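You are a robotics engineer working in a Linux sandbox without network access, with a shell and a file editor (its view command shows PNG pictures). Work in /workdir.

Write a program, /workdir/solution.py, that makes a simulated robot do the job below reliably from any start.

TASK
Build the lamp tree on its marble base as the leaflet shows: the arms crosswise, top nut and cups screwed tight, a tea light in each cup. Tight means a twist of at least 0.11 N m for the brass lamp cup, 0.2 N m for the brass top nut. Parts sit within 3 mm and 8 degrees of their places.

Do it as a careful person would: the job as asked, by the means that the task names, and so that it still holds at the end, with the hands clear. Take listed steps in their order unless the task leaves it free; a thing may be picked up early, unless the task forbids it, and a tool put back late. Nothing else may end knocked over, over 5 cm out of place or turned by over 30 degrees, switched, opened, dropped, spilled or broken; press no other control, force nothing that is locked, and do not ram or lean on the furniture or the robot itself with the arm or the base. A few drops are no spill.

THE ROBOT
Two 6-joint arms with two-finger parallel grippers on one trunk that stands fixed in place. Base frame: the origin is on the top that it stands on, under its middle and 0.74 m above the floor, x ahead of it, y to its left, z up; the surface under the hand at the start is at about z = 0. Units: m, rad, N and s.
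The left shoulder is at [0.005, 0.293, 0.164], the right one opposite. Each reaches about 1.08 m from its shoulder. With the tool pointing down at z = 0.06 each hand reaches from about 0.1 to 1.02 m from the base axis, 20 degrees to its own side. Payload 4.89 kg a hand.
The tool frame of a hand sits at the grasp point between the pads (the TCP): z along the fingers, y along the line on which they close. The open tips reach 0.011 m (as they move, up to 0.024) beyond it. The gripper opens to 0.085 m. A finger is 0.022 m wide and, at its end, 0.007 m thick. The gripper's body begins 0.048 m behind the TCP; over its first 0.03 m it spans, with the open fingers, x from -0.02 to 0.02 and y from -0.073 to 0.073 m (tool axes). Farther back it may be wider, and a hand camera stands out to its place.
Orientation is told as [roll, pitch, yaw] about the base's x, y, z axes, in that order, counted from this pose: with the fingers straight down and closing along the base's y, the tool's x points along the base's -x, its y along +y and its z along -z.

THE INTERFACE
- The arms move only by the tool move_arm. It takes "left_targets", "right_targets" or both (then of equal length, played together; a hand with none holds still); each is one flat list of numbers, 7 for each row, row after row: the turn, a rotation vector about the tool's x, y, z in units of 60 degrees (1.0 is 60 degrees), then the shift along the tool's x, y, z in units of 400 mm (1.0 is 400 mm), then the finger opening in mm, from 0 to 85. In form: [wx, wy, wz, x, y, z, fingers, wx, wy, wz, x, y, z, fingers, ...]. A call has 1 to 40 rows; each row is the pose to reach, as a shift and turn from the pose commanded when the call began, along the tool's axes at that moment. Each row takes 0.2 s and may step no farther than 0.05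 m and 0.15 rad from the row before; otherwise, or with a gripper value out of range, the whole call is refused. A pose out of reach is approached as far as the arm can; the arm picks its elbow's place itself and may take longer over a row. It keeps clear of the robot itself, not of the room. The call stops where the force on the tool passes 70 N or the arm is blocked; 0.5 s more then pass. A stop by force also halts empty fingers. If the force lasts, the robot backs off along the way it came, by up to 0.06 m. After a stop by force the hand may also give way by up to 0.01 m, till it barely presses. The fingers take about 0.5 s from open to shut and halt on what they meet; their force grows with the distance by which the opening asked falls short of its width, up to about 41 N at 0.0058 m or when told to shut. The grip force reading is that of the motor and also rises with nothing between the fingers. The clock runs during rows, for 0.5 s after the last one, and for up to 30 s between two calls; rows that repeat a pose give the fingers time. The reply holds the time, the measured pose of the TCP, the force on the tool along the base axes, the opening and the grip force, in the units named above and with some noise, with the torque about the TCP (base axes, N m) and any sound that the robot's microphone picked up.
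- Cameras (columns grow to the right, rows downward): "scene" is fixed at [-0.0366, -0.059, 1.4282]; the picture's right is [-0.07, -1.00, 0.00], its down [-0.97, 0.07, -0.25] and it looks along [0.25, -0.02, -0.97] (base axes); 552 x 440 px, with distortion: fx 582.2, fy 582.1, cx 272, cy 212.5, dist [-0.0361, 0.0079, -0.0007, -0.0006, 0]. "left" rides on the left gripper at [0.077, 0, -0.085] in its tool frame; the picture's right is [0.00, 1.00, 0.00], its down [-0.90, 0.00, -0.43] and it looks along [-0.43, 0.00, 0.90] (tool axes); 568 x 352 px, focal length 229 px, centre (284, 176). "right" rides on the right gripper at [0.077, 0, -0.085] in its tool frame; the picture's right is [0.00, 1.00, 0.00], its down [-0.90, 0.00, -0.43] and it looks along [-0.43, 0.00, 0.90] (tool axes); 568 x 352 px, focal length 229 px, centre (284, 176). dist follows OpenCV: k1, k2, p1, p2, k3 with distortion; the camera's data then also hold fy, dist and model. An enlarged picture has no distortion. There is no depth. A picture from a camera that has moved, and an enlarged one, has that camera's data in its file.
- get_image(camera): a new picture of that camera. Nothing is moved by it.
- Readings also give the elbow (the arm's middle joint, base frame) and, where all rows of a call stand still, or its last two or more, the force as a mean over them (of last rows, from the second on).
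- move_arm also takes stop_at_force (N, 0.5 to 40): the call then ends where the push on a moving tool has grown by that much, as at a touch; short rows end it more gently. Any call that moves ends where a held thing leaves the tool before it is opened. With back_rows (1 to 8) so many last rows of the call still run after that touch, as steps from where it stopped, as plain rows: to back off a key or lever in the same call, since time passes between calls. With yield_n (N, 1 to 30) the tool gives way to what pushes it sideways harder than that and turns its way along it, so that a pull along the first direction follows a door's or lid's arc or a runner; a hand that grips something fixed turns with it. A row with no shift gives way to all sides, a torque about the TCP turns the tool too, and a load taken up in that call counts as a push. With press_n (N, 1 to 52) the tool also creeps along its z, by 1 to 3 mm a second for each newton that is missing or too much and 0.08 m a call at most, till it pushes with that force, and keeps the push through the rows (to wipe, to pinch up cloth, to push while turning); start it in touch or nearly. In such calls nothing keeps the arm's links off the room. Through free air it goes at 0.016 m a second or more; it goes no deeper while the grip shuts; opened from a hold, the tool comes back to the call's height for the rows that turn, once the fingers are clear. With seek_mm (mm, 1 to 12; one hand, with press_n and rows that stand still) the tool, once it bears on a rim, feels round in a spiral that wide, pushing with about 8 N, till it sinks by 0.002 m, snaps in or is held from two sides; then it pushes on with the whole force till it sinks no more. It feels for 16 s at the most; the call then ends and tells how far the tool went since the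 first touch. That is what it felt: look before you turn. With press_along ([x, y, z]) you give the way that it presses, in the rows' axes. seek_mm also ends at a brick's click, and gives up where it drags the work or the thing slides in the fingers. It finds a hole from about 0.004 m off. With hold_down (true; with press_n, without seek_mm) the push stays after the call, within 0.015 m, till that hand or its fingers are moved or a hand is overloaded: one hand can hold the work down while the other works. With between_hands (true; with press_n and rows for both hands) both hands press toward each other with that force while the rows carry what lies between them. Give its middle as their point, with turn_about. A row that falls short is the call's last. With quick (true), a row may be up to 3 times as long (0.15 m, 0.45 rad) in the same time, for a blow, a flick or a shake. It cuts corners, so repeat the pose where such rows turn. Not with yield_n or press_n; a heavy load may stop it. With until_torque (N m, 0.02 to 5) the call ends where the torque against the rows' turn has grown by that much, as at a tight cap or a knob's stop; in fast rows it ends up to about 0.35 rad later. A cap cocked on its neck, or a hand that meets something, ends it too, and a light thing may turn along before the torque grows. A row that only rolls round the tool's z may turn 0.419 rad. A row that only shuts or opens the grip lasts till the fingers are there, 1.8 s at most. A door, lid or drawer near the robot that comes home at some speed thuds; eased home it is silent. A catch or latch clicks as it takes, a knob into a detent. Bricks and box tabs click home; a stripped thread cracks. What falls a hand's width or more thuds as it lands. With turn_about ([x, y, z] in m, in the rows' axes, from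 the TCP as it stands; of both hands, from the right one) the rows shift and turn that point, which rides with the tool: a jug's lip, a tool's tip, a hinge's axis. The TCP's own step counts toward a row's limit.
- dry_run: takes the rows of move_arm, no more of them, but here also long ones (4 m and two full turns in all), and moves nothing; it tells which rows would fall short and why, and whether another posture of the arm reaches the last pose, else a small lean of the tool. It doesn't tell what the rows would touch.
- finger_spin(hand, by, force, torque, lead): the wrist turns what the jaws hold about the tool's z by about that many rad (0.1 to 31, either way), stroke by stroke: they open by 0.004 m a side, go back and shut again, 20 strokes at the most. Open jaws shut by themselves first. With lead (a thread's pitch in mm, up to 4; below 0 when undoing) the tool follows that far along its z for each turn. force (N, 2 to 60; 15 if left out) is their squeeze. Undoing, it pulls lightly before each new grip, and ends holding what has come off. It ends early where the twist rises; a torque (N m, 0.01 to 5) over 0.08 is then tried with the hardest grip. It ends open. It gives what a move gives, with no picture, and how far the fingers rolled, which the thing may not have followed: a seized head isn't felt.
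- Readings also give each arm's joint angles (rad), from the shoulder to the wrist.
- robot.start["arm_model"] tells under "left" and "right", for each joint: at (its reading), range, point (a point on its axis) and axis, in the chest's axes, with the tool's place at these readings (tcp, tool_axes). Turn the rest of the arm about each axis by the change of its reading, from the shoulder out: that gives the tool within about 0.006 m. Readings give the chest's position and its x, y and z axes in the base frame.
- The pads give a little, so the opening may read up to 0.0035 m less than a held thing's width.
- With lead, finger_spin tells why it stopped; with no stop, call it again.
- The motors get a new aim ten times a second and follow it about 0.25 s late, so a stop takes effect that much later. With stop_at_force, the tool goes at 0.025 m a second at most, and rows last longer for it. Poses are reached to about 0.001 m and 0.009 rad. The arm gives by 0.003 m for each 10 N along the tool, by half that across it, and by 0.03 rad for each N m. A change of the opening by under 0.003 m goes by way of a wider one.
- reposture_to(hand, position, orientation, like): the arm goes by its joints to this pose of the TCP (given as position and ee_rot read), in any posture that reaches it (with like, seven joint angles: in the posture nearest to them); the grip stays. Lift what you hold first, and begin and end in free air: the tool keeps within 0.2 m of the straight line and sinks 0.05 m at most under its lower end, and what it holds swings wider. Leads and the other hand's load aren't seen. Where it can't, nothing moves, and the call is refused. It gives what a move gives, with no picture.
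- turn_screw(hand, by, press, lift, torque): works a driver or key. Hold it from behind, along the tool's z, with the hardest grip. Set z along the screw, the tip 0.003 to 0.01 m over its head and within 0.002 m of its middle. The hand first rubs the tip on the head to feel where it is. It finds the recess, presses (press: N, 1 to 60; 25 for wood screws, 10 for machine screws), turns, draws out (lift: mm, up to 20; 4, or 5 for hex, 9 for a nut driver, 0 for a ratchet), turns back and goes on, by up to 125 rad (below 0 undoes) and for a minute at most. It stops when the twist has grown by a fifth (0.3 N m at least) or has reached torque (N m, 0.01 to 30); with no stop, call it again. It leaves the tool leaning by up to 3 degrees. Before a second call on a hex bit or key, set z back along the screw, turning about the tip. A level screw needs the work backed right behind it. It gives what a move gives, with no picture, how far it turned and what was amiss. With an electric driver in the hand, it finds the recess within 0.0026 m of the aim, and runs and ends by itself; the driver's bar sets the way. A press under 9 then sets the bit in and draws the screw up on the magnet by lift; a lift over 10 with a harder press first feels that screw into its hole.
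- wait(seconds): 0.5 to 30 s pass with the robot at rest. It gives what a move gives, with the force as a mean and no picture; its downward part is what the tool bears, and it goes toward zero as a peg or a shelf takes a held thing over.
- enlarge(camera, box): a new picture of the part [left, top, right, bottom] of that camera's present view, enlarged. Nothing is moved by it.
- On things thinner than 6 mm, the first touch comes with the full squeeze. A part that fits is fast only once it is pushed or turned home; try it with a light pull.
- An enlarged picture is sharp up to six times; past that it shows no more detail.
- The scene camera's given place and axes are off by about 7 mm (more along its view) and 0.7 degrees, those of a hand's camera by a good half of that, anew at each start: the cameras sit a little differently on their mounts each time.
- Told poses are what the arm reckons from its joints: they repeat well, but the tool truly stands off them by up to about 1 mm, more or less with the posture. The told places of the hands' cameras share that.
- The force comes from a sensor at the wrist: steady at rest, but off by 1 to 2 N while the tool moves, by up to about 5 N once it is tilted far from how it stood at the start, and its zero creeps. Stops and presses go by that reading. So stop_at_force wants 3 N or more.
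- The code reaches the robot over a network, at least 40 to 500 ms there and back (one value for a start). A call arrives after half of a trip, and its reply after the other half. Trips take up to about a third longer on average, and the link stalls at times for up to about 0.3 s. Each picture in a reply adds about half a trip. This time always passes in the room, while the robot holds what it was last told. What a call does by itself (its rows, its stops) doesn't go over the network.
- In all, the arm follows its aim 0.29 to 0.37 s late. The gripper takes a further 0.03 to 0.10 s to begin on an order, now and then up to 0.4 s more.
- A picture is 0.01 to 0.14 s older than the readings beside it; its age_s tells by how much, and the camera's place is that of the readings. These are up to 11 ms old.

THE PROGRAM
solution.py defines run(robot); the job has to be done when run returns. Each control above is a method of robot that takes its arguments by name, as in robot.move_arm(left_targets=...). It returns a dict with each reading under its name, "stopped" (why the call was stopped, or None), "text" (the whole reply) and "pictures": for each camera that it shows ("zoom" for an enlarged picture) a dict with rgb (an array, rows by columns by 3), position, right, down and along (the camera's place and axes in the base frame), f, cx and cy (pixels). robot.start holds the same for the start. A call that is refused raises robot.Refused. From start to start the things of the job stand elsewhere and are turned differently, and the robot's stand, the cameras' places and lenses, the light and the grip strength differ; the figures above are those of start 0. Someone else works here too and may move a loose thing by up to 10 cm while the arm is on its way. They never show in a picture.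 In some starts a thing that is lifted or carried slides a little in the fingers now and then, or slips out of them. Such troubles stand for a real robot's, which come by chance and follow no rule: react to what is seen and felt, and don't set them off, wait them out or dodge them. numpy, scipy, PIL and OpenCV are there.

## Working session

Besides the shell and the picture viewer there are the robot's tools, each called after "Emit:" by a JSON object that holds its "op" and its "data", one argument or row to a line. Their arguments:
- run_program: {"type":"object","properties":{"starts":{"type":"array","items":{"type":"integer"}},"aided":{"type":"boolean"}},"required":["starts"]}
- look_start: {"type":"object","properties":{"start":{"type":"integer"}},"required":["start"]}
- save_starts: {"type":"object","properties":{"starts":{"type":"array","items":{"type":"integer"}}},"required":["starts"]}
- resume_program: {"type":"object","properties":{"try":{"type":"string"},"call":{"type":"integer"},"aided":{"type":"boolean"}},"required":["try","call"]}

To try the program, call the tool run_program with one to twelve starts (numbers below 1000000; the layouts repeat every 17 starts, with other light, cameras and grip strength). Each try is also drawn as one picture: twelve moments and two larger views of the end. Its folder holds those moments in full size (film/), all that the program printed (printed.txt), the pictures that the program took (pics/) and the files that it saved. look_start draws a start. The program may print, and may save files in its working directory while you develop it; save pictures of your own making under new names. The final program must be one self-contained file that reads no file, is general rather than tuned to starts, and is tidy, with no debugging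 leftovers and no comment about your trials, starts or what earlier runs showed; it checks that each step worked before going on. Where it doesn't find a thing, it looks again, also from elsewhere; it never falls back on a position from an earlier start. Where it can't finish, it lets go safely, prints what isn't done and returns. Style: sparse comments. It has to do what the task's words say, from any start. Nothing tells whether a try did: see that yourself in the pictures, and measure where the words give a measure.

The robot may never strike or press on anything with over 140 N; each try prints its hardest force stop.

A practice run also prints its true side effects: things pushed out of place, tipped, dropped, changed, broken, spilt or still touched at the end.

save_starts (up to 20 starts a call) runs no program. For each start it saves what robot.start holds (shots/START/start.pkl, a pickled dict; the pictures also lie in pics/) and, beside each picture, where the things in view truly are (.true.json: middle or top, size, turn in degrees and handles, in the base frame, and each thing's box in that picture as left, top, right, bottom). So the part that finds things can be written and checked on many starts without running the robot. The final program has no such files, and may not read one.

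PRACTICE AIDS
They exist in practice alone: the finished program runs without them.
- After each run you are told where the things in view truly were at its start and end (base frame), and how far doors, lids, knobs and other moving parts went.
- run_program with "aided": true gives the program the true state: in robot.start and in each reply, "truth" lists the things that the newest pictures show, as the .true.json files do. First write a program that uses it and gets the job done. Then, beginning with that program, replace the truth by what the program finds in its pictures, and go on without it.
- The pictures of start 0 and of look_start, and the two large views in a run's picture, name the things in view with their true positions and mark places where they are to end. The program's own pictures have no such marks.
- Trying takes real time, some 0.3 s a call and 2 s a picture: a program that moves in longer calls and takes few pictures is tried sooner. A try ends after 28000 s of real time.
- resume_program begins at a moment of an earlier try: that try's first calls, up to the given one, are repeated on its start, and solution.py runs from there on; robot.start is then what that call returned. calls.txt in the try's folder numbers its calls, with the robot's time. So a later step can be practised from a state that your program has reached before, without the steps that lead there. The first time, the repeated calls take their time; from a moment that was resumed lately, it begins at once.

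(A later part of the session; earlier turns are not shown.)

Emit:
{"op": "run_program", "data": {
  "starts": [50,58,59,60,61,62,63,64,65,66,67,68]
}}

```text
start 50: the program ran to its end; ended at 1766 s after 1234 calls; force stops 0; side effects: none; picture: runs/036_start50/film.png
truly, at the start (base frame, m): marble lamp base middle [0.408, -0.034, 0.084], turned 38.0 degrees; red bead middle [0.334, 0.314, 0.02], turned -119.0 degrees; long lamp arm middle [0.472, 0.314, 0.012], turned 53.0 degrees; tea light middle [0.326, -0.304, 0.009], turned -48.0 degrees; tea light middle [0.448, -0.375, 0.009], turned 32.0 degrees; green bead middle [0.213, 0.303, 0.028], turned 26.0 degrees; short lamp arm middle [0.192, 0.029, 0.012], turned -169.0 degrees; tea light middle [0.123, -0.248, 0.009], turned -91.0 degrees; tea light middle [0.276, -0.066, 0.009], turned -29.0 degrees; brass lamp cup middle [0.537, -0.268, 0.012], turned 80.0 degrees; brass lamp cup middle [0.287, -0.225, 0.012], turned -15.0 degrees; brass lamp cup middle [0.409, -0.255, 0.012], turned 28.0 degrees; brass lamp cup middle [0.257, -0.366, 0.012], turned 0.0 degrees; brass top nut middle [0.5, 0.12, 0.023], turned -39.0 degrees; lamp tree leaflet middle [0.633, -0.014, 0.133], turned -90.0 degrees
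truly, at the end (base frame, m): marble lamp base middle [0.408, -0.034, 0.084], turned 37.0 degrees; red bead middle [0.409, -0.033, 0.052], turned -92.0 degrees; long lamp arm middle [0.408, -0.034, 0.083], turned 34.0 degrees; tea light middle [0.325, -0.089, 0.109], turned -48.0 degrees; tea light middle [0.446, -0.09, 0.178], turned 25.0 degrees; green bead middle [0.409, -0.034, 0.114], turned 21.0 degrees; short lamp arm middle [0.408, -0.034, 0.153], turned 123.0 degrees; tea light middle [0.371, 0.024, 0.178], turned -113.0 degrees; tea light middle [0.492, 0.022, 0.109], turned -29.0 degrees; brass lamp cup middle [0.446, -0.091, 0.168], turned 132.0 degrees; brass lamp cup middle [0.325, -0.089, 0.099], turned 6.0 degrees; brass lamp cup middle [0.492, 0.022, 0.099], turned 20.0 degrees; brass lamp cup middle [0.371, 0.023, 0.168], turned 90.0 degrees; brass top nut middle [0.408, -0.034, 0.18], turned -61.0 degrees
truly, parts that move: painted swivel lid turns from 0 (shut) to 135 (open) degrees: 130 at the start, 130 to 130 on the way, 130 at the end
the fingers missed the tea light; trying again
The lamp tree is finished.
clock 1766.0

start 58: the program ran to its end; ended at 1741 s after 1183 calls; force stops 0; side effects: none; picture: runs/036_start58/film.png
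truly, at the start (base frame, m): marble lamp base middle [0.256, -0.063, 0.084], turned 79.0 degrees; long lamp arm middle [0.289, 0.311, 0.012], turned 10.0 degrees; tea light middle [0.106, -0.279, 0.009], turned 143.0 degrees; tea light middle [0.271, -0.205, 0.009], turned -126.0 degrees; green bead middle [0.282, 0.132, 0.028], turned -100.0 degrees; short lamp arm middle [0.357, 0.143, 0.012], turned 93.0 degrees; tea light middle [0.396, -0.13, 0.009], turned -53.0 degrees; tea light middle [0.332, -0.282, 0.009], turned 81.0 degrees; brass lamp cup middle [0.479, -0.052, 0.012], turned -150.0 degrees; brass lamp cup middle [0.226, -0.307, 0.012], turned 44.0 degrees; brass lamp cup middle [0.373, -0.044, 0.012], turned -2.0 degrees; brass lamp cup middle [0.366, -0.47, 0.012], turned -24.0 degrees; brass top nut middle [0.487, 0.22, 0.023], turned 63.0 degrees; lamp tree leaflet middle [0.635, -0.05, 0.133], turned -90.0 degrees
truly, at the end (base frame, m): marble lamp base middle [0.255, -0.063, 0.084], turned 79.0 degrees; red bead middle [0.255, -0.063, 0.052], turned 24.0 degrees; long lamp arm middle [0.255, -0.063, 0.083], turned 75.0 degrees; tea light middle [0.19, -0.045, 0.178], turned 136.0 degrees; tea light middle [0.321, -0.081, 0.178], turned -127.0 degrees; green bead middle [0.255, -0.063, 0.114], turned -104.0 degrees; short lamp arm middle [0.255, -0.063, 0.153], turned 165.0 degrees; tea light middle [0.229, -0.159, 0.109], turned -61.0 degrees; tea light middle [0.281, 0.034, 0.109], turned 96.0 degrees; brass lamp cup middle [0.281, 0.034, 0.099], turned 133.0 degrees; brass lamp cup middle [0.23, -0.159, 0.099], turned 27.0 degrees; brass lamp cup middle [0.19, -0.045, 0.168], turned 155.0 degrees; brass lamp cup middle [0.321, -0.081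, 0.168], turned -107.0 degrees; brass top nut middle [0.255, -0.063, 0.18], turned -47.0 degrees
The lamp tree is finished.
clock 1741.2

start 59: the program ran to its end; ended at 1982 s after 1233 calls; force stops 0; side effects: none; picture: runs/036_start59/film.png
truly, at the start (base frame, m): marble lamp base middle [0.281, -0.019, 0.084], turned -54.0 degrees; red bead middle [0.14, 0.134, 0.02], turned -137.0 degrees; long lamp arm middle [0.409, 0.159, 0.012], turned -86.0 degrees; tea light middle [0.233, -0.363, 0.009], turned 130.0 degrees; green bead middle [0.063, 0.222, 0.028], turned -23.0 degrees; short lamp arm middle [0.319, 0.223, 0.012], turned -77.0 degrees; tea light middle [0.525, -0.348, 0.009], turned 115.0 degrees; tea light middle [0.42, -0.048, 0.009], turned 41.0 degrees; brass lamp cup middle [0.121, 0.031, 0.012], turned 126.0 degrees; brass lamp cup middle [0.397, -0.196, 0.012], turned 120.0 degrees; brass lamp cup middle [0.353, -0.383, 0.012], turned 7.0 degrees; brass lamp cup middle [0.36, -0.275, 0.012], turned 173.0 degrees; brass top nut middle [0.212, 0.361, 0.023], turned 115.0 degrees; lamp tree leaflet middle [0.583, -0.084, 0.133], turned -91.0 degrees
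truly, at the end (base frame, m): marble lamp base middle [0.281, -0.019, 0.084], turned -54.0 degrees; red bead middle [0.281, -0.019, 0.052], turned -136.0 degrees; long lamp arm middle [0.281, -0.019, 0.083], turned 32.0 degrees; tea light middle [0.246, 0.039, 0.178], turned 131.0 degrees; tea light middle [0.317, -0.078, 0.178], turned 148.0 degrees; green bead middle [0.282, -0.019, 0.114], turned -28.0 degrees; short lamp arm middle [0.281, -0.019, 0.153], turned -59.0 degrees; tea light middle [0.365, 0.034, 0.109], turned 101.0 degrees; tea light middle [0.197, -0.072, 0.109], turned 42.0 degrees; brass lamp cup middle [0.246, 0.039, 0.168], turned 18.0 degrees; brass lamp cup middle [0.365, 0.035, 0.099], turned 124.0 degrees; brass lamp cup middle [0.197, -0.073, 0.099], turned 29.0 degrees; brass lamp cup middle [0.316, -0.077, 0.168], turned 97.0 degrees; brass top nut middle [0.281, -0.019, 0.18], turned 98.0 degrees
The lamp tree is finished.
clock 1982.2

start 60: the program ran to its end; ended at 1851 s after 1199 calls; force stops 0; side effects: none; picture: runs/036_start60/film.png
truly, at the start (base frame, m): marble lamp base middle [0.22, -0.019, 0.084], turned 172.0 degrees; red bead middle [0.205, 0.16, 0.02], turned -179.0 degrees; long lamp arm middle [0.476, 0.251, 0.012], turned -94.0 degrees; tea light middle [0.377, -0.307, 0.009], turned 173.0 degrees; tea light middle [0.483, -0.195, 0.009], turned -167.0 degrees; green bead middle [0.184, 0.373, 0.028], turned -123.0 degrees; short lamp arm middle [0.353, 0.15, 0.012], turned 179.0 degrees; tea light middle [0.27, -0.139, 0.009], turned 65.0 degrees; brass lamp cup middle [0.343, -0.07, 0.012], turned -67.0 degrees; brass lamp cup middle [0.431, -0.103, 0.012], turned 85.0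 degrees; brass lamp cup middle [0.471, -0.001, 0.012], turned 91.0 degrees; brass lamp cup middle [0.357, -0.214, 0.012], turned 106.0 degrees; brass top nut middle [0.119, 0.09, 0.023], turned -156.0 degrees; lamp tree leaflet middle [0.635, 0.0, 0.133], turned -90.0 degrees
truly, at the end (base frame, m): marble lamp base middle [0.22, -0.019, 0.084], turned 173.0 degrees; red bead middle [0.22, -0.02, 0.052], turned 179.0 degrees; long lamp arm middle [0.22, -0.019, 0.083], turned -11.0 degrees; tea light middle [0.234, 0.048, 0.178], turned 172.0 degrees; green bead middle [0.22, -0.019, 0.114], turned -127.0 degrees; short lamp arm middle [0.22, -0.019, 0.153], turned -102.0 degrees; tea light middle [0.206, -0.086, 0.178], turned 8.0 degrees; tea light middle [0.318, -0.039, 0.109], turned 79.0 degrees; brass lamp cup middle [0.206, -0.086, 0.168], turned -87.0 degrees; brass lamp cup middle [0.318, -0.039, 0.099], turned 76.0 degrees; brass lamp cup middle [0.234, 0.047, 0.168], turned 56.0 degrees; brass lamp cup middle [0.122, 0.0, 0.099], turned 113.0 degrees; brass top nut middle [0.22, -0.019, 0.18], turned 56.0 degrees
truly, parts that move: painted swivel lid turns from 0 (shut) to 135 (open) degrees: 130 at the start, 130 to 130 on the way, 130 at the end
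the fingers missed the cup; trying again
The lamp tree is finished.
clock 1850.8

start 61: the program ran to its end; ended at 1725 s after 1194 calls; force stops 0; side effects: none; picture: runs/036_start61/film.png
truly, at the start (base frame, m): marble lamp base middle [0.239, 0.007, 0.084], turned -112.0 degrees; red bead middle [0.418, -0.026, 0.02], turned 12.0 degrees; long lamp arm middle [0.46, 0.226, 0.012], turned -83.0 degrees; tea light middle [0.179, -0.316, 0.009], turned -105.0 degrees; tea light middle [0.493, -0.33, 0.009], turned 153.0 degrees; green bead middle [0.281, 0.393, 0.028], turned 65.0 degrees; short lamp arm middle [0.356, 0.274, 0.012], turned -87.0 degrees; tea light middle [0.348, -0.401, 0.009], turned -25.0 degrees; tea light middle [0.327, -0.181, 0.009], turned 109.0 degrees; brass lamp cup middle [0.253, -0.192, 0.012], turned 12.0 degrees; brass lamp cup middle [0.473, -0.196, 0.012], turned -91.0 degrees; brass lamp cup middle [0.098, -0.173, 0.012], turned -95.0 degrees; brass lamp cup middle [0.403, 0.065, 0.012], turned 170.0 degrees; brass top nut middle [0.297, 0.257, 0.023], turned -170.0 degrees; lamp tree leaflet middle [0.615, -0.018, 0.133], turned -88.0 degrees
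truly, at the end (base frame, m): marble lamp base middle [0.239, 0.008, 0.084], turned -112.0 degrees; red bead middle [0.239, 0.008, 0.052], turned 7.0 degrees; long lamp arm middle [0.239, 0.008, 0.083], turned -25.0 degrees; tea light middle [0.208, -0.053, 0.178], turned -135.0 degrees; tea light middle [0.149, 0.051, 0.109], turned 154.0 degrees; green bead middle [0.238, 0.008, 0.114], turned 62.0 degrees; short lamp arm middle [0.239, 0.008, 0.153], turned -116.0 degrees; tea light middle [0.27, 0.068, 0.178], turned -26.0 degrees; tea light middle [0.329, -0.036, 0.109], turned 116.0 degrees; brass lamp cup middle [0.269, 0.069, 0.168], turned -4.0 degrees; brass lamp cup middle [0.149, 0.051, 0.099], turned -55.0 degrees; brass lamp cup middle [0.209, -0.053, 0.168], turned -171.0 degrees; brass lamp cup middle [0.329, -0.035, 0.099], turned 146.0 degrees; brass top nut middle [0.239, 0.008, 0.18], turned -159.0 degrees
The lamp tree is finished.
clock 1724.9

start 62: the program ran to its end; ended at 1881 s after 1192 calls; force stops 0; side effects: none; picture: runs/036_start62/film.png
truly, at the start (base frame, m): marble lamp base middle [0.249, 0.012, 0.084], turned -93.0 degrees; red bead middle [0.337, 0.182, 0.02], turned -78.0 degrees; long lamp arm middle [0.091, 0.157, 0.012], turned -73.0 degrees; tea light middle [0.312, -0.343, 0.009], turned 11.0 degrees; tea light middle [0.153, -0.1, 0.009], turned -87.0 degrees; green bead middle [0.101, -0.042, 0.028], turned -83.0 degrees; short lamp arm middle [0.434, 0.338, 0.012], turned -108.0 degrees; tea light middle [0.443, -0.253, 0.009], turned 145.0 degrees; tea light middle [0.067, -0.285, 0.009], turned 1.0 degrees; brass lamp cup middle [0.276, -0.249, 0.012], turned -53.0 degrees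; brass lamp cup middle [0.192, -0.277, 0.012], turned 1.0 degrees; brass lamp cup middle [0.364, 0.049, 0.012], turned -69.0 degrees; brass lamp cup middle [0.28, -0.159, 0.012], turned 144.0 degrees; brass top nut middle [0.177, 0.265, 0.023], turned 99.0 degrees; lamp tree leaflet middle [0.519, 0.019, 0.133], turned -88.0 degrees
truly, at the end (base frame, m): marble lamp base middle [0.249, 0.014, 0.084], turned -92.0 degrees; red bead middle [0.249, 0.013, 0.052], turned -80.0 degrees; long lamp arm middle [0.249, 0.014, 0.083], turned -6.0 degrees; tea light middle [0.256, 0.08, 0.178], turned 11.0 degrees; tea light middle [0.35, 0.003, 0.109], turned -94.0 degrees; green bead middle [0.249, 0.013, 0.114], turned -87.0 degrees; short lamp arm middle [0.249, 0.014, 0.153], turned -96.0 degrees; tea light middle [0.151, 0.023, 0.109], turned 169.0 degrees; tea light middle [0.241, -0.053, 0.178], turned -122.0 degrees; brass lamp cup middle [0.15, 0.023, 0.099], turned -48.0 degrees; brass lamp cup middle [0.242, -0.054, 0.168], turned -97.0 degrees; brass lamp cup middle [0.257, 0.081, 0.168], turned 126.0 degrees; brass lamp cup middle [0.349, 0.004, 0.099], turned 51.0 degrees; brass top nut middle [0.249, 0.014, 0.18], turned 88.0 degrees
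The lamp tree is finished.
clock 1880.9

start 63: the program ran to its end; ended at 2322 s after 1352 calls; force stops 0; side effects: none; picture: runs/036_start63/film.png
truly, at the start (base frame, m): marble lamp base middle [0.295, -0.286, 0.084], turned -94.0 degrees; red bead middle [0.176, -0.338, 0.02], turned -116.0 degrees; long lamp arm middle [0.534, -0.032, 0.012], turned 4.0 degrees; tea light middle [0.313, -0.424, 0.009], turned -112.0 degrees; tea light middle [0.321, -0.682, 0.009], turned -107.0 degrees; green bead middle [0.463, -0.219, 0.028], turned -161.0 degrees; short lamp arm middle [0.334, -0.114, 0.012], turned 70.0 degrees; tea light middle [0.474, -0.361, 0.009], turned -90.0 degrees; tea light middle [0.338, -0.605, 0.009], turned -11.0 degrees; brass lamp cup middle [0.152, -0.636, 0.012], turned -99.0 degrees; brass lamp cup middle [0.175, -0.717, 0.012], turned -23.0 degrees; brass lamp cup middle [0.24, -0.496, 0.012], turned -48.0 degrees; brass lamp cup middle [0.362, -0.535, 0.012], turned -65.0 degrees; brass top nut middle [0.254, -0.095, 0.023], turned 28.0 degrees; lamp tree leaflet middle [0.635, -0.3, 0.133], turned -90.0 degrees; painted pine box middle [0.423, 0.2, 0.013], turned -88.0 degrees
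truly, at the end (base frame, m): marble lamp base middle [0.294, -0.287, 0.084], turned -93.0 degrees; red bead middle [0.294, -0.286, 0.052], turned -127.0 degrees; long lamp arm middle [0.294, -0.287, 0.083], turned 83.0 degrees; tea light middle [0.304, -0.187, 0.109], turned -116.0 degrees; tea light middle [0.283, -0.386, 0.109], turned -85.0 degrees; green bead middle [0.293, -0.287, 0.114], turned -161.0 degrees; short lamp arm middle [0.294, -0.287, 0.153], turned 173.0 degrees; tea light middle [0.362, -0.295, 0.178], turned -94.0 degrees; tea light middle [0.227, -0.278, 0.178], turned -11.0 degrees; brass lamp cup middle [0.305, -0.187, 0.099], turned -169.0 degrees; brass lamp cup middle [0.282, -0.386, 0.099], turned -24.0 degrees; brass lamp cup middle [0.226, -0.278, 0.168], turned -21.0 degrees; brass lamp cup middle [0.361, -0.295, 0.168], turned -96.0 degrees; brass top nut middle [0.294, -0.287, 0.18], turned 7.0 degrees
truly, parts that move: painted swivel lid turns from 0 (shut) to 135 (open) degrees: 130 at the start, 130 to 130 on the way, 130 at the end
The lamp tree is finished.
clock 2321.6

start 64: the program ran to its end; ended at 1764 s after 1149 calls; force stops 0; side effects: none; picture: runs/036_start64/film.png
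truly, at the start (base frame, m): marble lamp base middle [0.269, 0.032, 0.084], turned -116.0 degrees; red bead middle [0.316, 0.165, 0.02], turned 3.0 degrees; long lamp arm middle [0.472, 0.158, 0.012], turned -100.0 degrees; tea light middle [0.422, -0.122, 0.009], turned 45.0 degrees; tea light middle [0.282, -0.363, 0.009], turned 129.0 degrees; green bead middle [0.318, 0.242, 0.028], turned -18.0 degrees; short lamp arm middle [0.391, 0.329, 0.012], turned 166.0 degrees; tea light middle [0.143, -0.302, 0.009], turned -127.0 degrees; tea light middle [0.495, -0.113, 0.009], turned -175.0 degrees; brass lamp cup middle [0.192, -0.155, 0.012], turned -129.0 degrees; brass lamp cup middle [0.467, -0.008, 0.012], turned -176.0 degrees; brass lamp cup middle [0.446, -0.199, 0.012], turned -3.0 degrees; brass lamp cup middle [0.573, -0.296, 0.012], turned -127.0 degrees; brass top nut middle [0.554, 0.248, 0.023], turned 91.0 degrees; lamp tree leaflet middle [0.635, 0.0, 0.133], turned -90.0 degrees
truly, at the end (base frame, m): marble lamp base middle [0.268, 0.033, 0.084], turned -117.0 degrees; red bead middle [0.268, 0.032, 0.052], turned 0.0 degrees; long lamp arm middle [0.268, 0.033, 0.083], turned -121.0 degrees; tea light middle [0.217, -0.053, 0.109], turned 45.0 degrees; tea light middle [0.326, -0.003, 0.178], turned 107.0 degrees; green bead middle [0.268, 0.034, 0.114], turned -23.0 degrees; short lamp arm middle [0.268, 0.033, 0.153], turned 149.0 degrees; tea light middle [0.209, 0.068, 0.178], turned -146.0 degrees; tea light middle [0.319, 0.119, 0.109], turned -175.0 degrees; brass lamp cup middle [0.209, 0.068, 0.168], turned -22.0 degrees; brass lamp cup middle [0.319, 0.119, 0.099], turned -19.0 degrees; brass lamp cup middle [0.216, -0.053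, 0.099], turned 56.0 degrees; brass lamp cup middle [0.326, -0.002, 0.168], turned 164.0 degrees; brass top nut middle [0.268, 0.033, 0.18], turned 74.0 degrees
The lamp tree is finished.
clock 1763.6

start 65: the program ran to its end; ended at 1705 s after 1170 calls; force stops 0; side effects: none; picture: runs/036_start65/film.png
truly, at the start (base frame, m): marble lamp base middle [0.321, -0.063, 0.084], turned 30.0 degrees; red bead middle [0.166, 0.022, 0.02], turned 10.0 degrees; long lamp arm middle [0.455, 0.208, 0.012], turned -88.0 degrees; tea light middle [0.393, -0.266, 0.009], turned -167.0 degrees; tea light middle [0.469, -0.365, 0.009], turned 174.0 degrees; green bead middle [0.176, 0.324, 0.028], turned -59.0 degrees; short lamp arm middle [0.36, 0.174, 0.012], turned -97.0 degrees; tea light middle [0.156, -0.19, 0.009], turned -61.0 degrees; tea light middle [0.471, -0.035, 0.009], turned -2.0 degrees; brass lamp cup middle [0.267, 0.069, 0.012], turned -83.0 degrees; brass lamp cup middle [0.19, -0.118, 0.012], turned 11.0 degrees; brass lamp cup middle [0.463, -0.211, 0.012], turned 30.0 degrees; brass lamp cup middle [0.242, -0.424, 0.012], turned -55.0 degrees; brass top nut middle [0.181, 0.193, 0.023], turned -3.0 degrees; lamp tree leaflet middle [0.63, -0.043, 0.133], turned -90.0 degrees
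truly, at the end (base frame, m): marble lamp base middle [0.321, -0.063, 0.084], turned 30.0 degrees; red bead middle [0.322, -0.062, 0.052], turned 8.0 degrees; long lamp arm middle [0.321, -0.063, 0.083], turned -153.0 degrees; tea light middle [0.232, -0.108, 0.109], turned -163.0 degrees; tea light middle [0.411, -0.017, 0.109], turned 166.0 degrees; green bead middle [0.321, -0.062, 0.114], turned -53.0 degrees; short lamp arm middle [0.321, -0.063, 0.153], turned -65.0 degrees; tea light middle [0.292, -0.001, 0.178], turned -70.0 degrees; tea light middle [0.351, -0.124, 0.178], turned -2.0 degrees; brass lamp cup middle [0.232, -0.108, 0.099], turned 21.0 degrees; brass lamp cup middle [0.292, -0.001, 0.168], turned 127.0 degrees; brass lamp cup middle [0.411, -0.018, 0.099], turned 180.0 degrees; brass lamp cup middle [0.35, -0.124, 0.168], turned -141.0 degrees; brass top nut middle [0.321, -0.063, 0.18], turned -26.0 degrees
truly, parts that move: painted swivel lid turns from 0 (shut) to 135 (open) degrees: 130 at the start, 130 to 130 on the way, 130 at the end
The lamp tree is finished.
clock 1704.6

start 66: the program ran to its end; ended at 2077 s after 1117 calls; force stops 0; side effects: none; picture: runs/036_start66/film.png
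truly, at the start (base frame, m): marble lamp base middle [0.264, 0.091, 0.084], turned -70.0 degrees; long lamp arm middle [0.442, 0.318, 0.012], turned 92.0 degrees; tea light middle [0.563, -0.347, 0.009], turned 78.0 degrees; tea light middle [0.487, -0.187, 0.009], turned 75.0 degrees; green bead middle [0.322, 0.381, 0.028], turned 106.0 degrees; short lamp arm middle [0.322, 0.305, 0.012], turned 167.0 degrees; tea light middle [0.26, -0.1, 0.009], turned 156.0 degrees; tea light middle [0.354, -0.147, 0.009], turned 155.0 degrees; brass lamp cup middle [0.327, -0.295, 0.012], turned 50.0 degrees; brass lamp cup middle [0.348, -0.042, 0.012], turned -71.0 degrees; brass lamp cup middle [0.377, -0.218, 0.012], turned -107.0 degrees; brass top nut middle [0.387, 0.218, 0.023], turned 178.0 degrees; lamp tree leaflet middle [0.635, 0.0, 0.133], turned -90.0 degrees
truly, at the end (base frame, m): marble lamp base middle [0.264, 0.091, 0.084], turned -71.0 degrees; red bead middle [0.264, 0.091, 0.052], turned -77.0 degrees; long lamp arm middle [0.264, 0.091, 0.083], turned 106.0 degrees; tea light middle [0.198, 0.073, 0.178], turned 85.0 degrees; tea light middle [0.235, 0.187, 0.109], turned 165.0 degrees; green bead middle [0.264, 0.091, 0.114], turned 100.0 degrees; short lamp arm middle [0.264, 0.091, 0.153], turned -165.0 degrees; tea light middle [0.33, 0.108, 0.178], turned 155.0 degrees; tea light middle [0.292, -0.005, 0.109], turned 156.0 degrees; brass lamp cup middle [0.292, -0.005, 0.099], turned 127.0 degrees; brass lamp cup middle [0.198, 0.073, 0.168], turned 95.0 degrees; brass lamp cup middle [0.236, 0.187, 0.099], turned -140.0 degrees; brass lamp cup middle [0.329, 0.109, 0.168], turned -62.0 degrees; brass top nut middle [0.264, 0.091, 0.18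], turned 128.0 degrees
the left hand met something on its way down; trying again
The lamp tree is finished.
clock 2076.6

start 67: the program ran to its end; ended at 1730 s after 1188 calls; force stops 0; side effects: none; picture: runs/036_start67/film.png
truly, at the start (base frame, m): marble lamp base middle [0.408, -0.034, 0.084], turned 38.0 degrees; red bead middle [0.334, 0.314, 0.02], turned -119.0 degrees; long lamp arm middle [0.472, 0.314, 0.012], turned 53.0 degrees; tea light middle [0.326, -0.304, 0.009], turned -48.0 degrees; tea light middle [0.448, -0.375, 0.009], turned 32.0 degrees; green bead middle [0.213, 0.303, 0.028], turned 26.0 degrees; short lamp arm middle [0.192, 0.029, 0.012], turned -169.0 degrees; tea light middle [0.123, -0.248, 0.009], turned -91.0 degrees; tea light middle [0.276, -0.066, 0.009], turned -29.0 degrees; brass lamp cup middle [0.537, -0.268, 0.012], turned 80.0 degrees; brass lamp cup middle [0.287, -0.225, 0.012], turned -15.0 degrees; brass lamp cup middle [0.409, -0.255, 0.012], turned 28.0 degrees; brass lamp cup middle [0.257, -0.366, 0.012], turned 0.0 degrees; brass top nut middle [0.5, 0.12, 0.023], turned -39.0 degrees; lamp tree leaflet middle [0.633, -0.014, 0.133], turned -90.0 degrees
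truly, at the end (base frame, m): marble lamp base middle [0.408, -0.034, 0.084], turned 38.0 degrees; red bead middle [0.409, -0.033, 0.052], turned -89.0 degrees; long lamp arm middle [0.408, -0.034, 0.083], turned 34.0 degrees; tea light middle [0.326, -0.089, 0.109], turned -48.0 degrees; tea light middle [0.492, 0.023, 0.109], turned 61.0 degrees; green bead middle [0.408, -0.034, 0.114], turned 23.0 degrees; short lamp arm middle [0.408, -0.034, 0.153], turned 123.0 degrees; tea light middle [0.371, 0.023, 0.178], turned -110.0 degrees; tea light middle [0.446, -0.09, 0.178], turned -180.0 degrees; brass lamp cup middle [0.446, -0.09, 0.168], turned 139.0 degrees; brass lamp cup middle [0.326, -0.09, 0.099], turned 7.0 degrees; brass lamp cup middle [0.491, 0.023, 0.099], turned 20.0 degrees; brass lamp cup middle [0.371, 0.023, 0.168], turned 86.0 degrees; brass top nut middle [0.408, -0.034, 0.18], turned 28.0 degrees
truly, parts that move: painted swivel lid turns from 0 (shut) to 135 (open) degrees: 130 at the start, 130 to 130 on the way, 130 at the end
The lamp tree is finished.
clock 1730.0

start 68: the program ran to its end; ended at 1860 s after 1230 calls; force stops 0; side effects: none; picture: runs/036_start68/film.png
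truly, at the start (base frame, m): marble lamp base middle [0.24, 0.041, 0.084], turned 9.0 degrees; red bead middle [0.454, -0.113, 0.02], turned -78.0 degrees; long lamp arm middle [0.466, 0.266, 0.012], turned -96.0 degrees; tea light middle [0.325, -0.443, 0.009], turned -79.0 degrees; tea light middle [0.291, -0.11, 0.009], turned -174.0 degrees; green bead middle [0.407, 0.076, 0.028], turned 136.0 degrees; short lamp arm middle [0.33, 0.223, 0.012], turned 8.0 degrees; tea light middle [0.531, -0.338, 0.009], turned 42.0 degrees; tea light middle [0.413, -0.194, 0.009], turned 24.0 degrees; brass lamp cup middle [0.408, -0.399, 0.012], turned 79.0 degrees; brass lamp cup middle [0.273, -0.201, 0.012], turned 55.0 degrees; brass lamp cup middle [0.297, -0.286, 0.012], turned 93.0 degrees; brass lamp cup middle [0.404, -0.026, 0.012], turned 145.0 degrees; brass top nut middle [0.493, 0.067, 0.023], turned -28.0 degrees; lamp tree leaflet middle [0.635, 0.0, 0.133], turned -90.0 degrees
truly, at the end (base frame, m): marble lamp base middle [0.239, 0.04, 0.084], turned 9.0 degrees; red bead middle [0.24, 0.04, 0.052], turned -80.0 degrees; long lamp arm middle [0.239, 0.04, 0.083], turned -85.0 degrees; tea light middle [0.172, 0.035, 0.178], turned -94.0 degrees; tea light middle [0.23, 0.14, 0.109], turned 178.0 degrees; green bead middle [0.239, 0.041, 0.114], turned 124.0 degrees; short lamp arm middle [0.239, 0.04, 0.153], turned 5.0 degrees; tea light middle [0.308, 0.045, 0.178], turned 41.0 degrees; tea light middle [0.248, -0.06, 0.109], turned 24.0 degrees; brass lamp cup middle [0.172, 0.035, 0.168], turned 6.0 degrees; brass lamp cup middle [0.307, 0.045, 0.168], turned -1.0 degrees; brass lamp cup middle [0.231, 0.14, 0.099], turned 115.0 degrees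; brass lamp cup middle [0.248, -0.06, 0.099], turned 148.0 degrees; brass top nut middle [0.239, 0.04, 0.18], turned -172.0 degrees
the right hand met something on its way down; trying again
the cup slipped out of the fingers; trying again
The lamp tree is finished.
clock 1859.8
```

View /workdir/runs/036_start60/film.png

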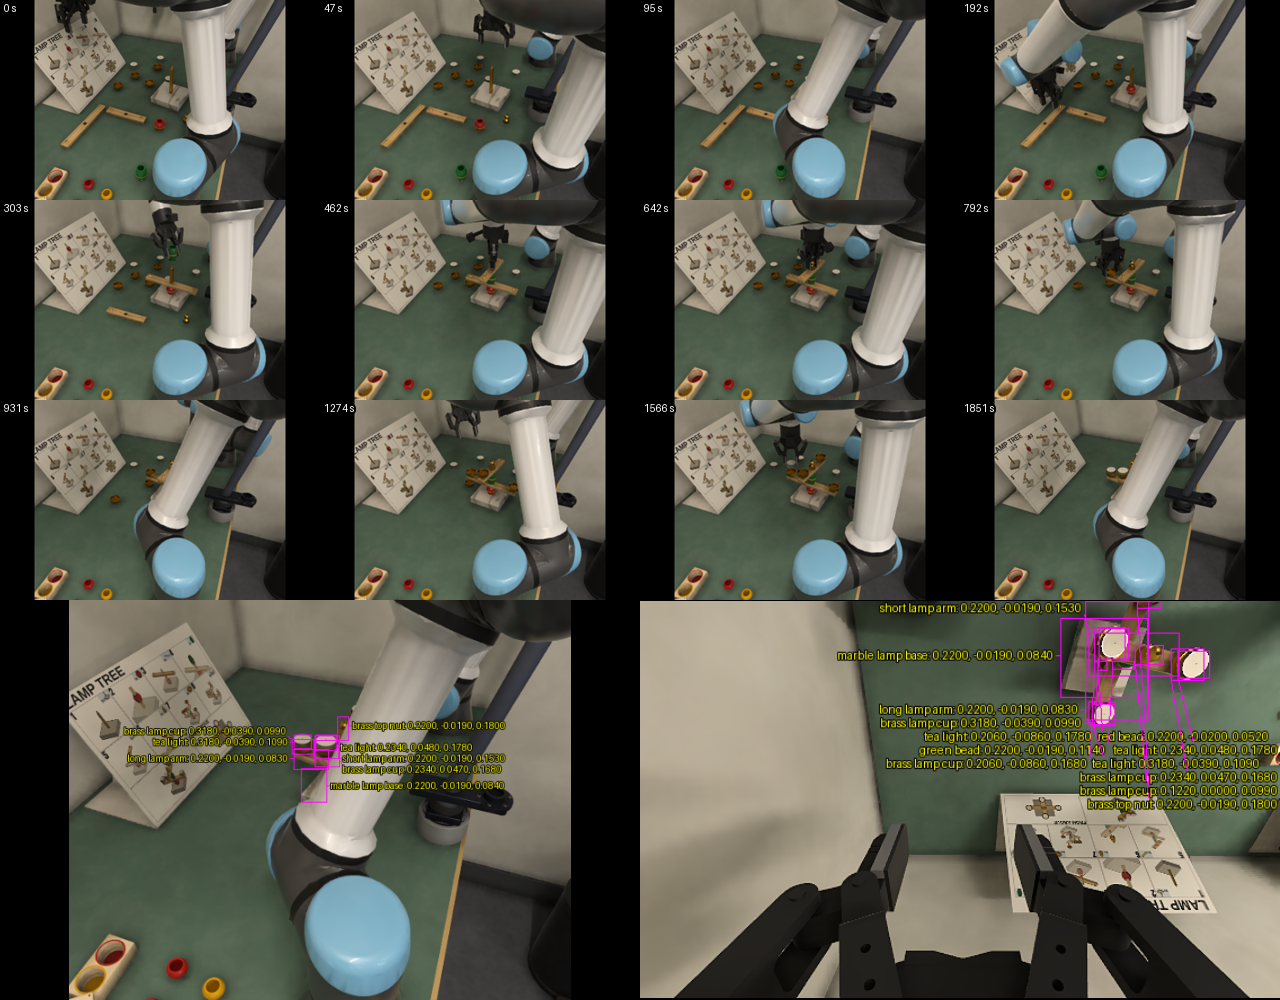

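```bash
cd /workdir; ls runs/036_start60 runs/036_start60/film; cat dev/r2.py; for s in 66 68; do grep -n -B14 -A3 "TROUBLE" runs/036_start$s/trace.txt | cut -c1-260; done
```

```text
runs/036_start60:
calls.txt
film
film.png
log.pkl
pics
printed.txt
solution.py
trace.txt

runs/036_start60/film:
00_0s.png
01_47s.png
02_95s.png
03_192s.png
04_303s.png
05_462s.png
06_642s.png
07_792s.png
08_931s.png
09_1274s.png
10_1566s.png
11_1851s.png
for n in ('calibrate','search'): trace(Mover,n)
for n in ('pick','inspect','free_spot','set_down','bring_nearer','lower'): trace(Handler,n,True)
for n in ('install','aim','put','fasten','seated','look_at_seat','best_quarter'): trace(Builder,n,True)
def loud(cls,name,static=False):
    f=getattr(cls,name)
    def g(s,hand,*a,**k):
        old=D.verbose; D.verbose=hand.name
        try: return f(hand,*a,**k) if static else f(s,hand,*a,**k)
        finally: D.verbose=old
    setattr(cls,name,g)
loud(Handler,'lower')
_tg=Builder.tighten
def tg(hand,seat,end,felt):
    n=len(felt); keep=list(felt)
    class L(list):
        def clear(s): P('   cleared',np.round(s,2).tolist()); list.clear(s)
    l=L(felt); r=_tg(hand,seat,end,l); felt[:]=l
    P('  tighten',seat.kind,r,'grip',hand.read('grasp_force'),'F',hand.read('ft_force'),np.round(l[n:],2).tolist()); return r
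Builder.tighten=staticmethod(tg)
_tw=Hand.twist
def tw(s,angle,axis,lead=0.0,step=0.14,**o):
    a=s.rolled; r=_tw(s,angle,axis,lead,step,**o)
    if lead: P(f'  stroke {angle:.2f} went {s.rolled-a:.2f}','grip',s.read('grasp_force'),'F',s.read('ft_force'),'T',s.read('ft_torque')[2],bool(r))
    return r
Hand.twist=tw
def dump_truth(tag):
    r=D.rig.robot.get_image(camera='scene')
    for t in r.get('truth',[]):
        if t['name'] in NAMES or t['name'] in SHAPES: P('   T',tag,t['name'],t['centre'],'tilt',t.get('tilt'),'yaw',t.get('yaw'))
class Abort(Exception): pass
_ps=Builder.persist; D.troubles=0
def ps(s,step,tries=7):
    def st(m):
        if m: dump_truth('after')
        try: return step(m)
        except Trouble as t:
            P('TROUBLE',t,[f.name for f in traceback.extract_tb(t.__traceback__)][1:],[(h.name,h.pose,h.width) for h in s.hands]); D.troubles+=1
            if D.troubles>9: raise Abort()
            raise
    return _ps(s,st,tries)
Builder.persist=ps
_mv=Rig.move
def mv(s,a):
    if s.reading['clock']>3600: raise Abort()
    return _mv(s,a)
Rig.move=mv
_run=run
def run(robot):
    try: _run(Spy(robot))
    except Exception: P(traceback.format_exc()); print(traceback.format_exc()[-300:])
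    print('clock',D.rig.reading['clock'])
    finish()
70-[ 188.1 c107 p36]   -> lower 0.0
71-[ 192.5 c109 p36]   -> put True
72-[ 192.5 c109 p36] seated left red bead@[0.2643 0.0911 0.032 ]
73-[ 193.9 c111 p37]   fit red beadx1 pics[37] sup 0.92 at [0.2646 0.092  0.031 ] moved [ 0.2  0.9 -1. ] no truth 0.1s
74-[ 193.9 c111 p37]   -> seated red bead@[0.2646 0.092  0.031 ]
75-[ 193.9 c111 p37]   -> install red bead@[0.2646 0.092  0.032 ]
76-[ 193.9 c111 p37] best_quarter
77-[ 193.9 c111 p37]   -> best_quarter 1
78-[ 193.9 c111 p37] install long arm@[0.2643 0.0911 0.072 ]
79-[ 193.9 c111 p37] search  None
80-[ 193.9 c111 p37] search  [ 0.2643  0.0911 -0.    ]
81-[ 193.9 c111 p37] pick left long arm@[0.4411 0.3196 0.    ] hold0.15
82-[ 209.9 c120 p39]     match long arm pic 39 0.86 at [0.4419 0.3179 0.    ] no truth
83-[ 216.3 c125 p39]    mv left 16 {'stop_at_force': 5} [0.4398, 0.3644, 0.0361] [-0.003, -0.145, -1.528] F [-0.9, -0.8, 0.9] T [0.13, -0.11, 0.01] w 0.0468 0.1 | stopped in row 16 (left hand): the force on the tool changed by as much as was asked; the command
84:[ 220.5 c125 p39] TROUBLE the left hand met something on its way down ['step', 'mount', 'fetch', 'g', 'pick', 'descend'] [('left', array([ 0.4398,  0.3644,  0.0361, -1.5284,  0.145 ]), 0.0468), ('right', array([ 0.3295, -0.3188,  0.5496, -0.002 ,  0.002 ]),
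85-[ 232.5 c128 p40] search  None
86-[ 232.5 c128 p40] search  [ 0.2643  0.0911 -0.    ]
87-[ 232.5 c128 p40] pick left long arm@[0.4419 0.3179 0.    ] hold0.15
147-[ 281.9 c202 p55]    mv right 9 {'stop_at_force': np.int64(4)} [0.2398, 0.0472, 0.122] [-0.002, 0.691, 1.578] F [1.5, 1.7, -0.6] T [-0.3, 0.14, -0.12] w 0.0352 40.6 | stopped in row 9 (right hand): the force on the tool changed by as much as was asked; the
148-[ 284.4 c203 p55]    wt [0.2398, 0.0471, 0.122] [-0.002, 0.691, 1.578] F [1.6, 1.5, -0.7] T [-0.26, 0.15, -0.13] w 0.0352 40.4
149-[ 285.5 c203 p55]   -> lower 0.0
150-[ 288.6 c205 p55]   -> put True
151-[ 288.6 c205 p55] seated right green bead@[0.24   0.0407 0.087 ]
152-[ 289.8 c207 p56]   fit green beadx1 pics[56] sup 0.91 at [0.2396 0.0406 0.0865] moved [-0.4 -0.1 -0.5] no truth 0.1s
153-[ 289.8 c207 p56]   -> seated green bead@[0.2396 0.0406 0.0865]
154-[ 289.8 c207 p56]   -> install green bead@[0.2396 0.0406 0.087 ]
155-[ 289.8 c207 p56] install short arm@[0.24   0.0407 0.142 ]
156-[ 289.8 c207 p56] search  None
157-[ 289.8 c207 p56] search  [ 0.24    0.0407 -0.    ]
158-[ 289.8 c207 p56] pick right short arm@[0.3291 0.2233 0.    ] hold0.0
159-[ 305.0 c216 p58]     match short arm pic 58 0.92 at [ 0.3297  0.2233 -0.    ] no truth
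160-[ 305.0 c217 p58]    mv right 15 {'stop_at_force': 5} [0.3292, 0.2239, 0.0361] [0.0, 0.002, -3.004] F [0.5, 0.2, 1.0] T [-0.09, 0.04, -0.02] w 0.0464 0.2 | stopped in row 15 (right hand): the force on the tool changed by as much as was asked; the commanded
161:[ 309.0 c217 p58] TROUBLE the right hand met something on its way down ['step', 'mount', 'fetch', 'g', 'pick', 'descend'] [('left', array([ 0.33  ,  0.4797,  0.5504,  0.005 , -0.002 ]), 0.0851), ('right', array([ 0.3292,  0.2239,  0.0361, -3.004 , -0.002 ]
162-[ 320.1 c220 p59] search  None
163-[ 320.1 c220 p59] search  [ 0.24    0.0407 -0.    ]
164-[ 320.1 c220 p59] pick right short arm@[ 0.3297  0.2233 -0.    ] hold0.0
--
279-[ 790.5 c498 p84]   stroke 3.93 went 1.00 grip 19.3 F [-0.3  0.6  0.7] T -0.17 True
280-[ 811.9 c518 p84]   tighten cup 0.24 grip 40.4 F [-3.7  1.6 -0.3] [0.16, 0.17, 0.19, 0.2, 0.21, 0.2, 0.2, 0.24, 0.21, 0.23, 0.2, 0.35]
281-[ 814.5 c520 p84] seated right cup@[ 0.2502 -0.0589  0.087 ]
282-[ 815.6 c522 p85]   fit cupx1 pics[85] sup 0.84 at [ 0.249  -0.0593  0.0863] moved [-1.2 -0.4 -2.4] no truth 0.1s
283-[ 815.6 c522 p85]   -> seated cup@[ 0.249  -0.0593  0.0863]
284-[ 815.6 c522 p85]   -> fasten None
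285-[ 815.6 c522 p85]   -> install cup@[ 0.2501 -0.0601  0.087 ]
286-[ 815.6 c522 p85] install cup@[0.2303 0.1401 0.087 ]
287-[ 815.6 c522 p85] search  [ 0.4045 -0.0264 -0.    ]
288-[ 815.6 c522 p85] search  [ 0.2395  0.0404 -0.    ]
289-[ 815.6 c522 p85] pick right cup@[ 0.2984 -0.2865  0.    ] hold0.0
290-[ 828.0 c531 p87]     any way cup pic 87 0.85 at [ 0.2969 -0.2861  0.0115] lean 0 no truth 0.3s
291-[ 835.7 c535 p87]   forget cup [ 0.2969 -0.2861 -0.    ] no truth
292-[ 837.5 c537 p87]    mv right 3 {} [0.297, -0.2858, 0.0901] [-0.007, -0.003, 2.756] F [-0.1, 0.1, -1.0] T [-0.01, -0.04, 0.0] w 0.0 33.1 | stopped in row 3 (right hand): the held thing left the tool; the commanded pose is now the measured one | stopped in 
293:[ 839.7 c537 p87] TROUBLE the cup slipped out of the fingers ['step', 'mount', 'fetch', 'g', 'pick', 'shift', 'send'] [('left', array([ 0.33  ,  0.4797,  0.5504,  0.005 , -0.002 ]), 0.0851), ('right', array([ 0.297 , -0.2858,  0.0901,  2.756 ,  0.003 ]), 0
294-[ 848.7 c540 p88] search  [ 0.2968 -0.2863  0.    ]
295-[ 848.7 c540 p88] search  [ 0.2395  0.0404 -0.    ]
296-[ 848.7 c540 p88] bring_nearer ['cup@[ 0.2743 -0.2011  0.    ]', 'cup@[ 0.4083 -0.3992  0.    ]'] ['left', 'right']
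```

```bash
cd /workdir && cat src/g_rig.py; sed -n 83,95p runs/036_start66/trace.txt | cut -c1-420; sed -n 160,170p runs/036_start68/trace.txt | cut -c1-420; grep -h -B2 -A6 "TROUBLE.*met something" runs/035_start48/trace.txt | cut -c1-250
```

```text
# ---------------------------------------------------------------- moving, feeling and looking

HANDS = ("left", "right")
OTHER_HAND = {"left": "right", "right": "left"}
WIDE_OPEN = 0.085
STILL = (np.zeros(3), np.zeros(3))


class Load:
    """A held part, with its pose in the tool frame."""

    def __init__(self, part, hold, tool):
        self.kind, self.hold = part.kind, hold
        self.note(part, tool)

    def note(self, part, tool):
        self.inside = Part(self.kind, tool[1].T @ (part.place - tool[0]), tool[1].T @ part.frame)

    def part(self, tool):
        return Part(self.kind, tool[0] + tool[1] @ self.inside.place, tool[1] @ self.inside.frame)

    def tool_for(self, place, yaw):
        """The tool's place and frame for setting the part down there."""
        frame = tipped(yaw, self.hold.lean) @ self.inside.frame.T
        return place - frame @ self.inside.place, frame

    def balls(self):
        balls = self.inside.balls()
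        return np.c_[self.inside.at(balls[:, :3]), balls[:, 3]]


class Hand:
    """One hand's controls in terms of poses."""

    def __init__(self, rig, name):
        self.rig, self.name, self.arm = rig, name, Arm(name, rig.reading)
        self.camera = Camera(rig.reading["pictures"][name], self.tool)
        self.asked, self.load = WIDE_OPEN, None

    @property
    def other(self):
        return self.rig.hands[OTHER_HAND[self.name]]

    def read(self, what):
        return np.array(self.rig.reading[f"{self.name}_{what}"])

    @property
    def tool(self):
        return self.read("position"), Rotation.from_euler("xyz", self.read("ee_rot")).as_matrix() @ DOWNWARD

    @property
    def pose(self):
        place, frame = self.tool
        return np.r_[place, yaw_and_tilt(frame)]

    @property
    def width(self):
        return float(self.read("grip_width"))

    @property
    def rolled(self):
        """The wrist's roll, counted clockwise."""
        return self.read("joint angles")[6] * self.arm.flip[1]

    def grips(self, kind):
        return -0.004 < self.width - WIDTH[kind] < 0.002

    def balls(self):
        return self.arm.balls(*self.tool, self.width, np.delete(self.read("joint angles"), 2))

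    def send(self, steps, **options):
        """Plays rows of (turn, shift) in the tool's axes; tells why they stopped, or None."""
        rows = [[*np.divide(spin, np.pi / 3), *np.divide(shift, 0.4), 1000 * self.asked] for spin, shift in steps]
        stopped = self.rig.move({self.name + "_targets": np.ravel(rows).tolist(), **options})
        if self.load and not self.grips(self.load.kind):
            raise Trouble(f"the {self.load.kind} slipped out of the fingers")
        return stopped

    def go(self, goal, swing):
        """Moves straight to a pose, swinging the yaw about that far."""
        for _ in range(8):
            now, (place, frame) = self.pose, self.tool
            swing += wrap(goal[3] - now[3] - swing)
            poses = between(now, np.r_[goal[:3], now[3] + swing, goal[4]], 0.04, 0.12)
            if self.send([(turn_vector(frame.T @ tool_frame(*p[3:])), frame.T @ (p[:3] - place)) for p in poses[:22]]):
                raise Trouble(f"the {self.name} arm was stopped on its way")
            swing -= poses[:22][-1, 3] - now[3]
            miss = self.pose - goal
            if len(poses) <= 22 and np.linalg.norm(miss[:3]) < 0.004 and np.abs(wrap(miss[3:])).max() < 0.03:
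                return
        raise NoWay(f"the {self.name} arm did not get to its place")

    def shift(self, offset, spin=(0, 0, 0), step=0.02, **options):
        """Shifts and turns the tool, both given in the base frame."""
        frame = self.tool[1]
        count = int(np.clip(np.ceil(max(np.linalg.norm(offset) / step, np.linalg.norm(spin) / 0.12)), 1, 40))
        return self.send([(s * frame.T @ spin, s * frame.T @ offset) for s in np.arange(1, count + 1) / count], **options)

    def align(self, place, frame):
        """A short move, as exact as the arm's smallest steps allow."""
        for _ in range(3):
            self.rig.settle()
            now, facing = self.tool
            spin = turn_vector(frame @ facing.T)
            if abs(place - now).max() < 0.00065 and abs(spin).max() < 0.006:
                return
            if self.shift(place - now, spin):
                raise Trouble(f"the {self.name} arm was stopped on its way")
        if np.linalg.norm(place - self.tool[0]) > 0.003:
            raise NoWay(f"the {self.name} arm did not get to its place")

    def descend(self, place, frame):
        """Comes straight down to a pose, feeling its way."""
        self.align(np.r_[place[:2], self.pose[2]], frame)
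        if self.shift(place - self.tool[0], step=0.004, stop_at_force=5):
            raise Trouble(f"the {self.name} hand met something on its way down")
        self.align(place, frame)

    def twist(self, angle, axis, lead=0.0, step=0.14, **options):
        """Turns the tool clockwise round an upright axis, sinking by lead for each turn."""
        place, frame = self.tool
        angles = np.linspace(0, angle, int(np.clip(np.ceil(abs(angle) / step), 1, 40)) + 1)[1:]
        shifts = [axis + about_z(-a) @ (place - axis) - lead * a / (2 * np.pi) * UP - place for a in angles]
        return self.send([(-a * frame[2], frame.T @ shift) for a, shift in zip(angles, shifts)], **options)

    def roll(self, angle, step=0.4):
        angles = np.linspace(0, angle, int(abs(angle) / step) + 2)[1:]
        if self.send([(a * UP, np.zeros(3)) for a in angles]):
            raise Trouble(f"the {self.name} arm was stopped on its way")

    def grip(self, opening):
        if opening != self.asked:
            self.asked = opening
            self.send([STILL])

    def force(self):
        self.rig.settle()
        return self.read("ft_force")

    def torque(self):
        """The torque against a clockwise turn."""
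        self.rig.settle()
        return self.read("ft_torque")[2]

    def view(self, pose):
        tool = pose[:3], tool_frame(*pose[3:])
        balls = np.vstack([self.arm.balls(*tool, self.width), self.other.balls(), MAST])
        return View(self.camera, tool, balls, [self.load.part(tool)] if self.load else [])

    def picture(self, points=None):
        """A picture; with points, enlarged to hold them."""
        self.rig.settle()
        if points is None:
            data = self.rig.robot.get_image(camera=self.name)["pictures"][self.name]
        else:
            view = View(self.camera, self.tool, MAST, [])
            pixels = np.clip(view.project(np.reshape(points, (-1, 3))), 0, view.size)
            half = view.size / 2 * np.clip(((np.ptp(pixels, axis=0) + 6) / view.size).max(), 1 / 6, 1)
            middle = np.clip((pixels.min(0) + pixels.max(0)) / 2, half, view.size - half)
            box = np.round(np.r_[middle - half, middle + half]).astype(int).tolist()
            data = self.rig.robot.enlarge(camera=self.name, box=box)["pictures"]["zoom"]
        balls = np.vstack([self.balls(), self.other.balls(), MAST])
        return Picture(data, self.camera, self.tool[0], balls, [self.load.part(self.tool)] if self.load else [])


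class Rig:
    """The robot with its newest readings."""

    def __init__(self, robot):
        self.robot, self.reading, self.settled = robot, robot.start, True
        self.hands = {name: Hand(self, name) for name in HANDS}

    def move(self, arguments):
        try:
            self.reading, self.settled = self.robot.move_arm(**arguments), False
        except self.robot.Refused as refusal:
            raise Trouble(f"a move was refused ({refusal})") from refusal
        return self.reading["stopped"]

    def settle(self):
        if not self.settled:
            self.reading, self.settled = self.robot.wait(seconds=0.5), True
[ 216.3 c125 p39]    mv left 16 {'stop_at_force': 5} [0.4398, 0.3644, 0.0361] [-0.003, -0.145, -1.528] F [-0.9, -0.8, 0.9] T [0.13, -0.11, 0.01] w 0.0468 0.1 | stopped in row 16 (left hand): the force on the tool changed by as much as was asked; the commanded pose now lies on the row's line, as far along as the tool got | stopped in row 16 (left hand): the force on the tool changed by as much as was asked; the comman
[ 220.5 c125 p39] TROUBLE the left hand met something on its way down ['step', 'mount', 'fetch', 'g', 'pick', 'descend'] [('left', array([ 0.4398,  0.3644,  0.0361, -1.5284,  0.145 ]), 0.0468), ('right', array([ 0.3295, -0.3188,  0.5496, -0.002 ,  0.002 ]), 0.0852)]
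[ 232.5 c128 p40] search  None
[ 232.5 c128 p40] search  [ 0.2643  0.0911 -0.    ]
[ 232.5 c128 p40] pick left long arm@[0.4419 0.3179 0.    ] hold0.15
[ 237.9 c132 p41]   forget long arm [0.4419 0.3179 0.    ] no truth
[ 237.9 c133 p42]     any way long arm pic 42 0.91 at [0.4667 0.2446 0.0116] lean 0 no truth 0.2s
[ 237.9 c133 p42]   -> pick False
[ 237.9 c133 p42] search  [0.4419 0.3179 0.    ]
[ 237.9 c133 p42] search  [ 0.2643  0.0911 -0.    ]
[ 237.9 c133 p42] pick left long arm@[0.4667 0.2446 0.    ] hold0.15
[ 246.8 c139 p44]     any way long arm pic 44 0.88 at [0.4664 0.2449 0.0116] lean 0 no truth 0.2s
[ 253.2 c141 p44]   forget long arm [0.4664 0.2449 0.    ] no truth
[ 305.0 c217 p58]    mv right 15 {'stop_at_force': 5} [0.3292, 0.2239, 0.0361] [0.0, 0.002, -3.004] F [0.5, 0.2, 1.0] T [-0.09, 0.04, -0.02] w 0.0464 0.2 | stopped in row 15 (right hand): the force on the tool changed by as much as was asked; the commanded pose now lies on the row's line, as far along as the tool got | stopped in row 15 (right hand): the force on the tool changed by as much as was asked; the commande
[ 309.0 c217 p58] TROUBLE the right hand met something on its way down ['step', 'mount', 'fetch', 'g', 'pick', 'descend'] [('left', array([ 0.33  ,  0.4797,  0.5504,  0.005 , -0.002 ]), 0.0851), ('right', array([ 0.3292,  0.2239,  0.0361, -3.004 , -0.002 ]), 0.0464)]
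[ 320.1 c220 p59] search  None
[ 320.1 c220 p59] search  [ 0.24    0.0407 -0.    ]
[ 320.1 c220 p59] pick right short arm@[ 0.3297  0.2233 -0.    ] hold0.0
[ 322.9 c223 p60]   forget short arm [ 0.3297  0.2233 -0.    ] no truth
[ 322.9 c223 p60]   -> pick False
[ 322.9 c223 p60] search  [ 0.3297  0.2233 -0.    ]
[ 334.7 c228 p62]     any way short arm pic 62 0.86 at [0.4224 0.2081 0.0115] lean 0 no truth 0.2s
[ 334.7 c228 p62] search  [ 0.24    0.0407 -0.    ]
[ 334.7 c228 p62] pick right short arm@[ 0.4224  0.2081 -0.    ] hold0.0
[ 184.6 c128 p38]     match long arm pic 38 0.85 at [0.4547 0.2072 0.    ] no truth
[ 184.6 c129 p38]    mv left 16 {'stop_at_force': 5} [0.4575, 0.1608, 0.0376] [0.006, -0.147, 1.611] F [-0.6, -0.3, 1.3] T [-0.02, -0.1, 0.01] w 0.0464 0.0 | stopped in row 15 (left hand): the force on the tool changed by as much as was asked; the co
[ 188.9 c129 p38] TROUBLE the left hand met something on its way down ['step', 'mount', 'fetch', 'g', 'pick', 'descend'] [('left', array([0.4575, 0.1608, 0.0376, 1.6119, 0.147 ]), 0.0464), ('right', array([ 0.3303, -0.4202,  0.5496, -0.002 , -0.004 ]
[ 200.0 c132 p39] search  None
[ 200.0 c132 p39] search  [ 0.3215 -0.0627  0.    ]
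[ 200.0 c132 p39] pick left long arm@[0.4547 0.2072 0.    ] hold0.15
[ 203.1 c135 p40]   forget long arm [0.4547 0.2072 0.    ] no truth
[ 203.1 c135 p40]   -> pick False
[ 203.1 c135 p40] search  [0.4547 0.2072 0.    ]
```

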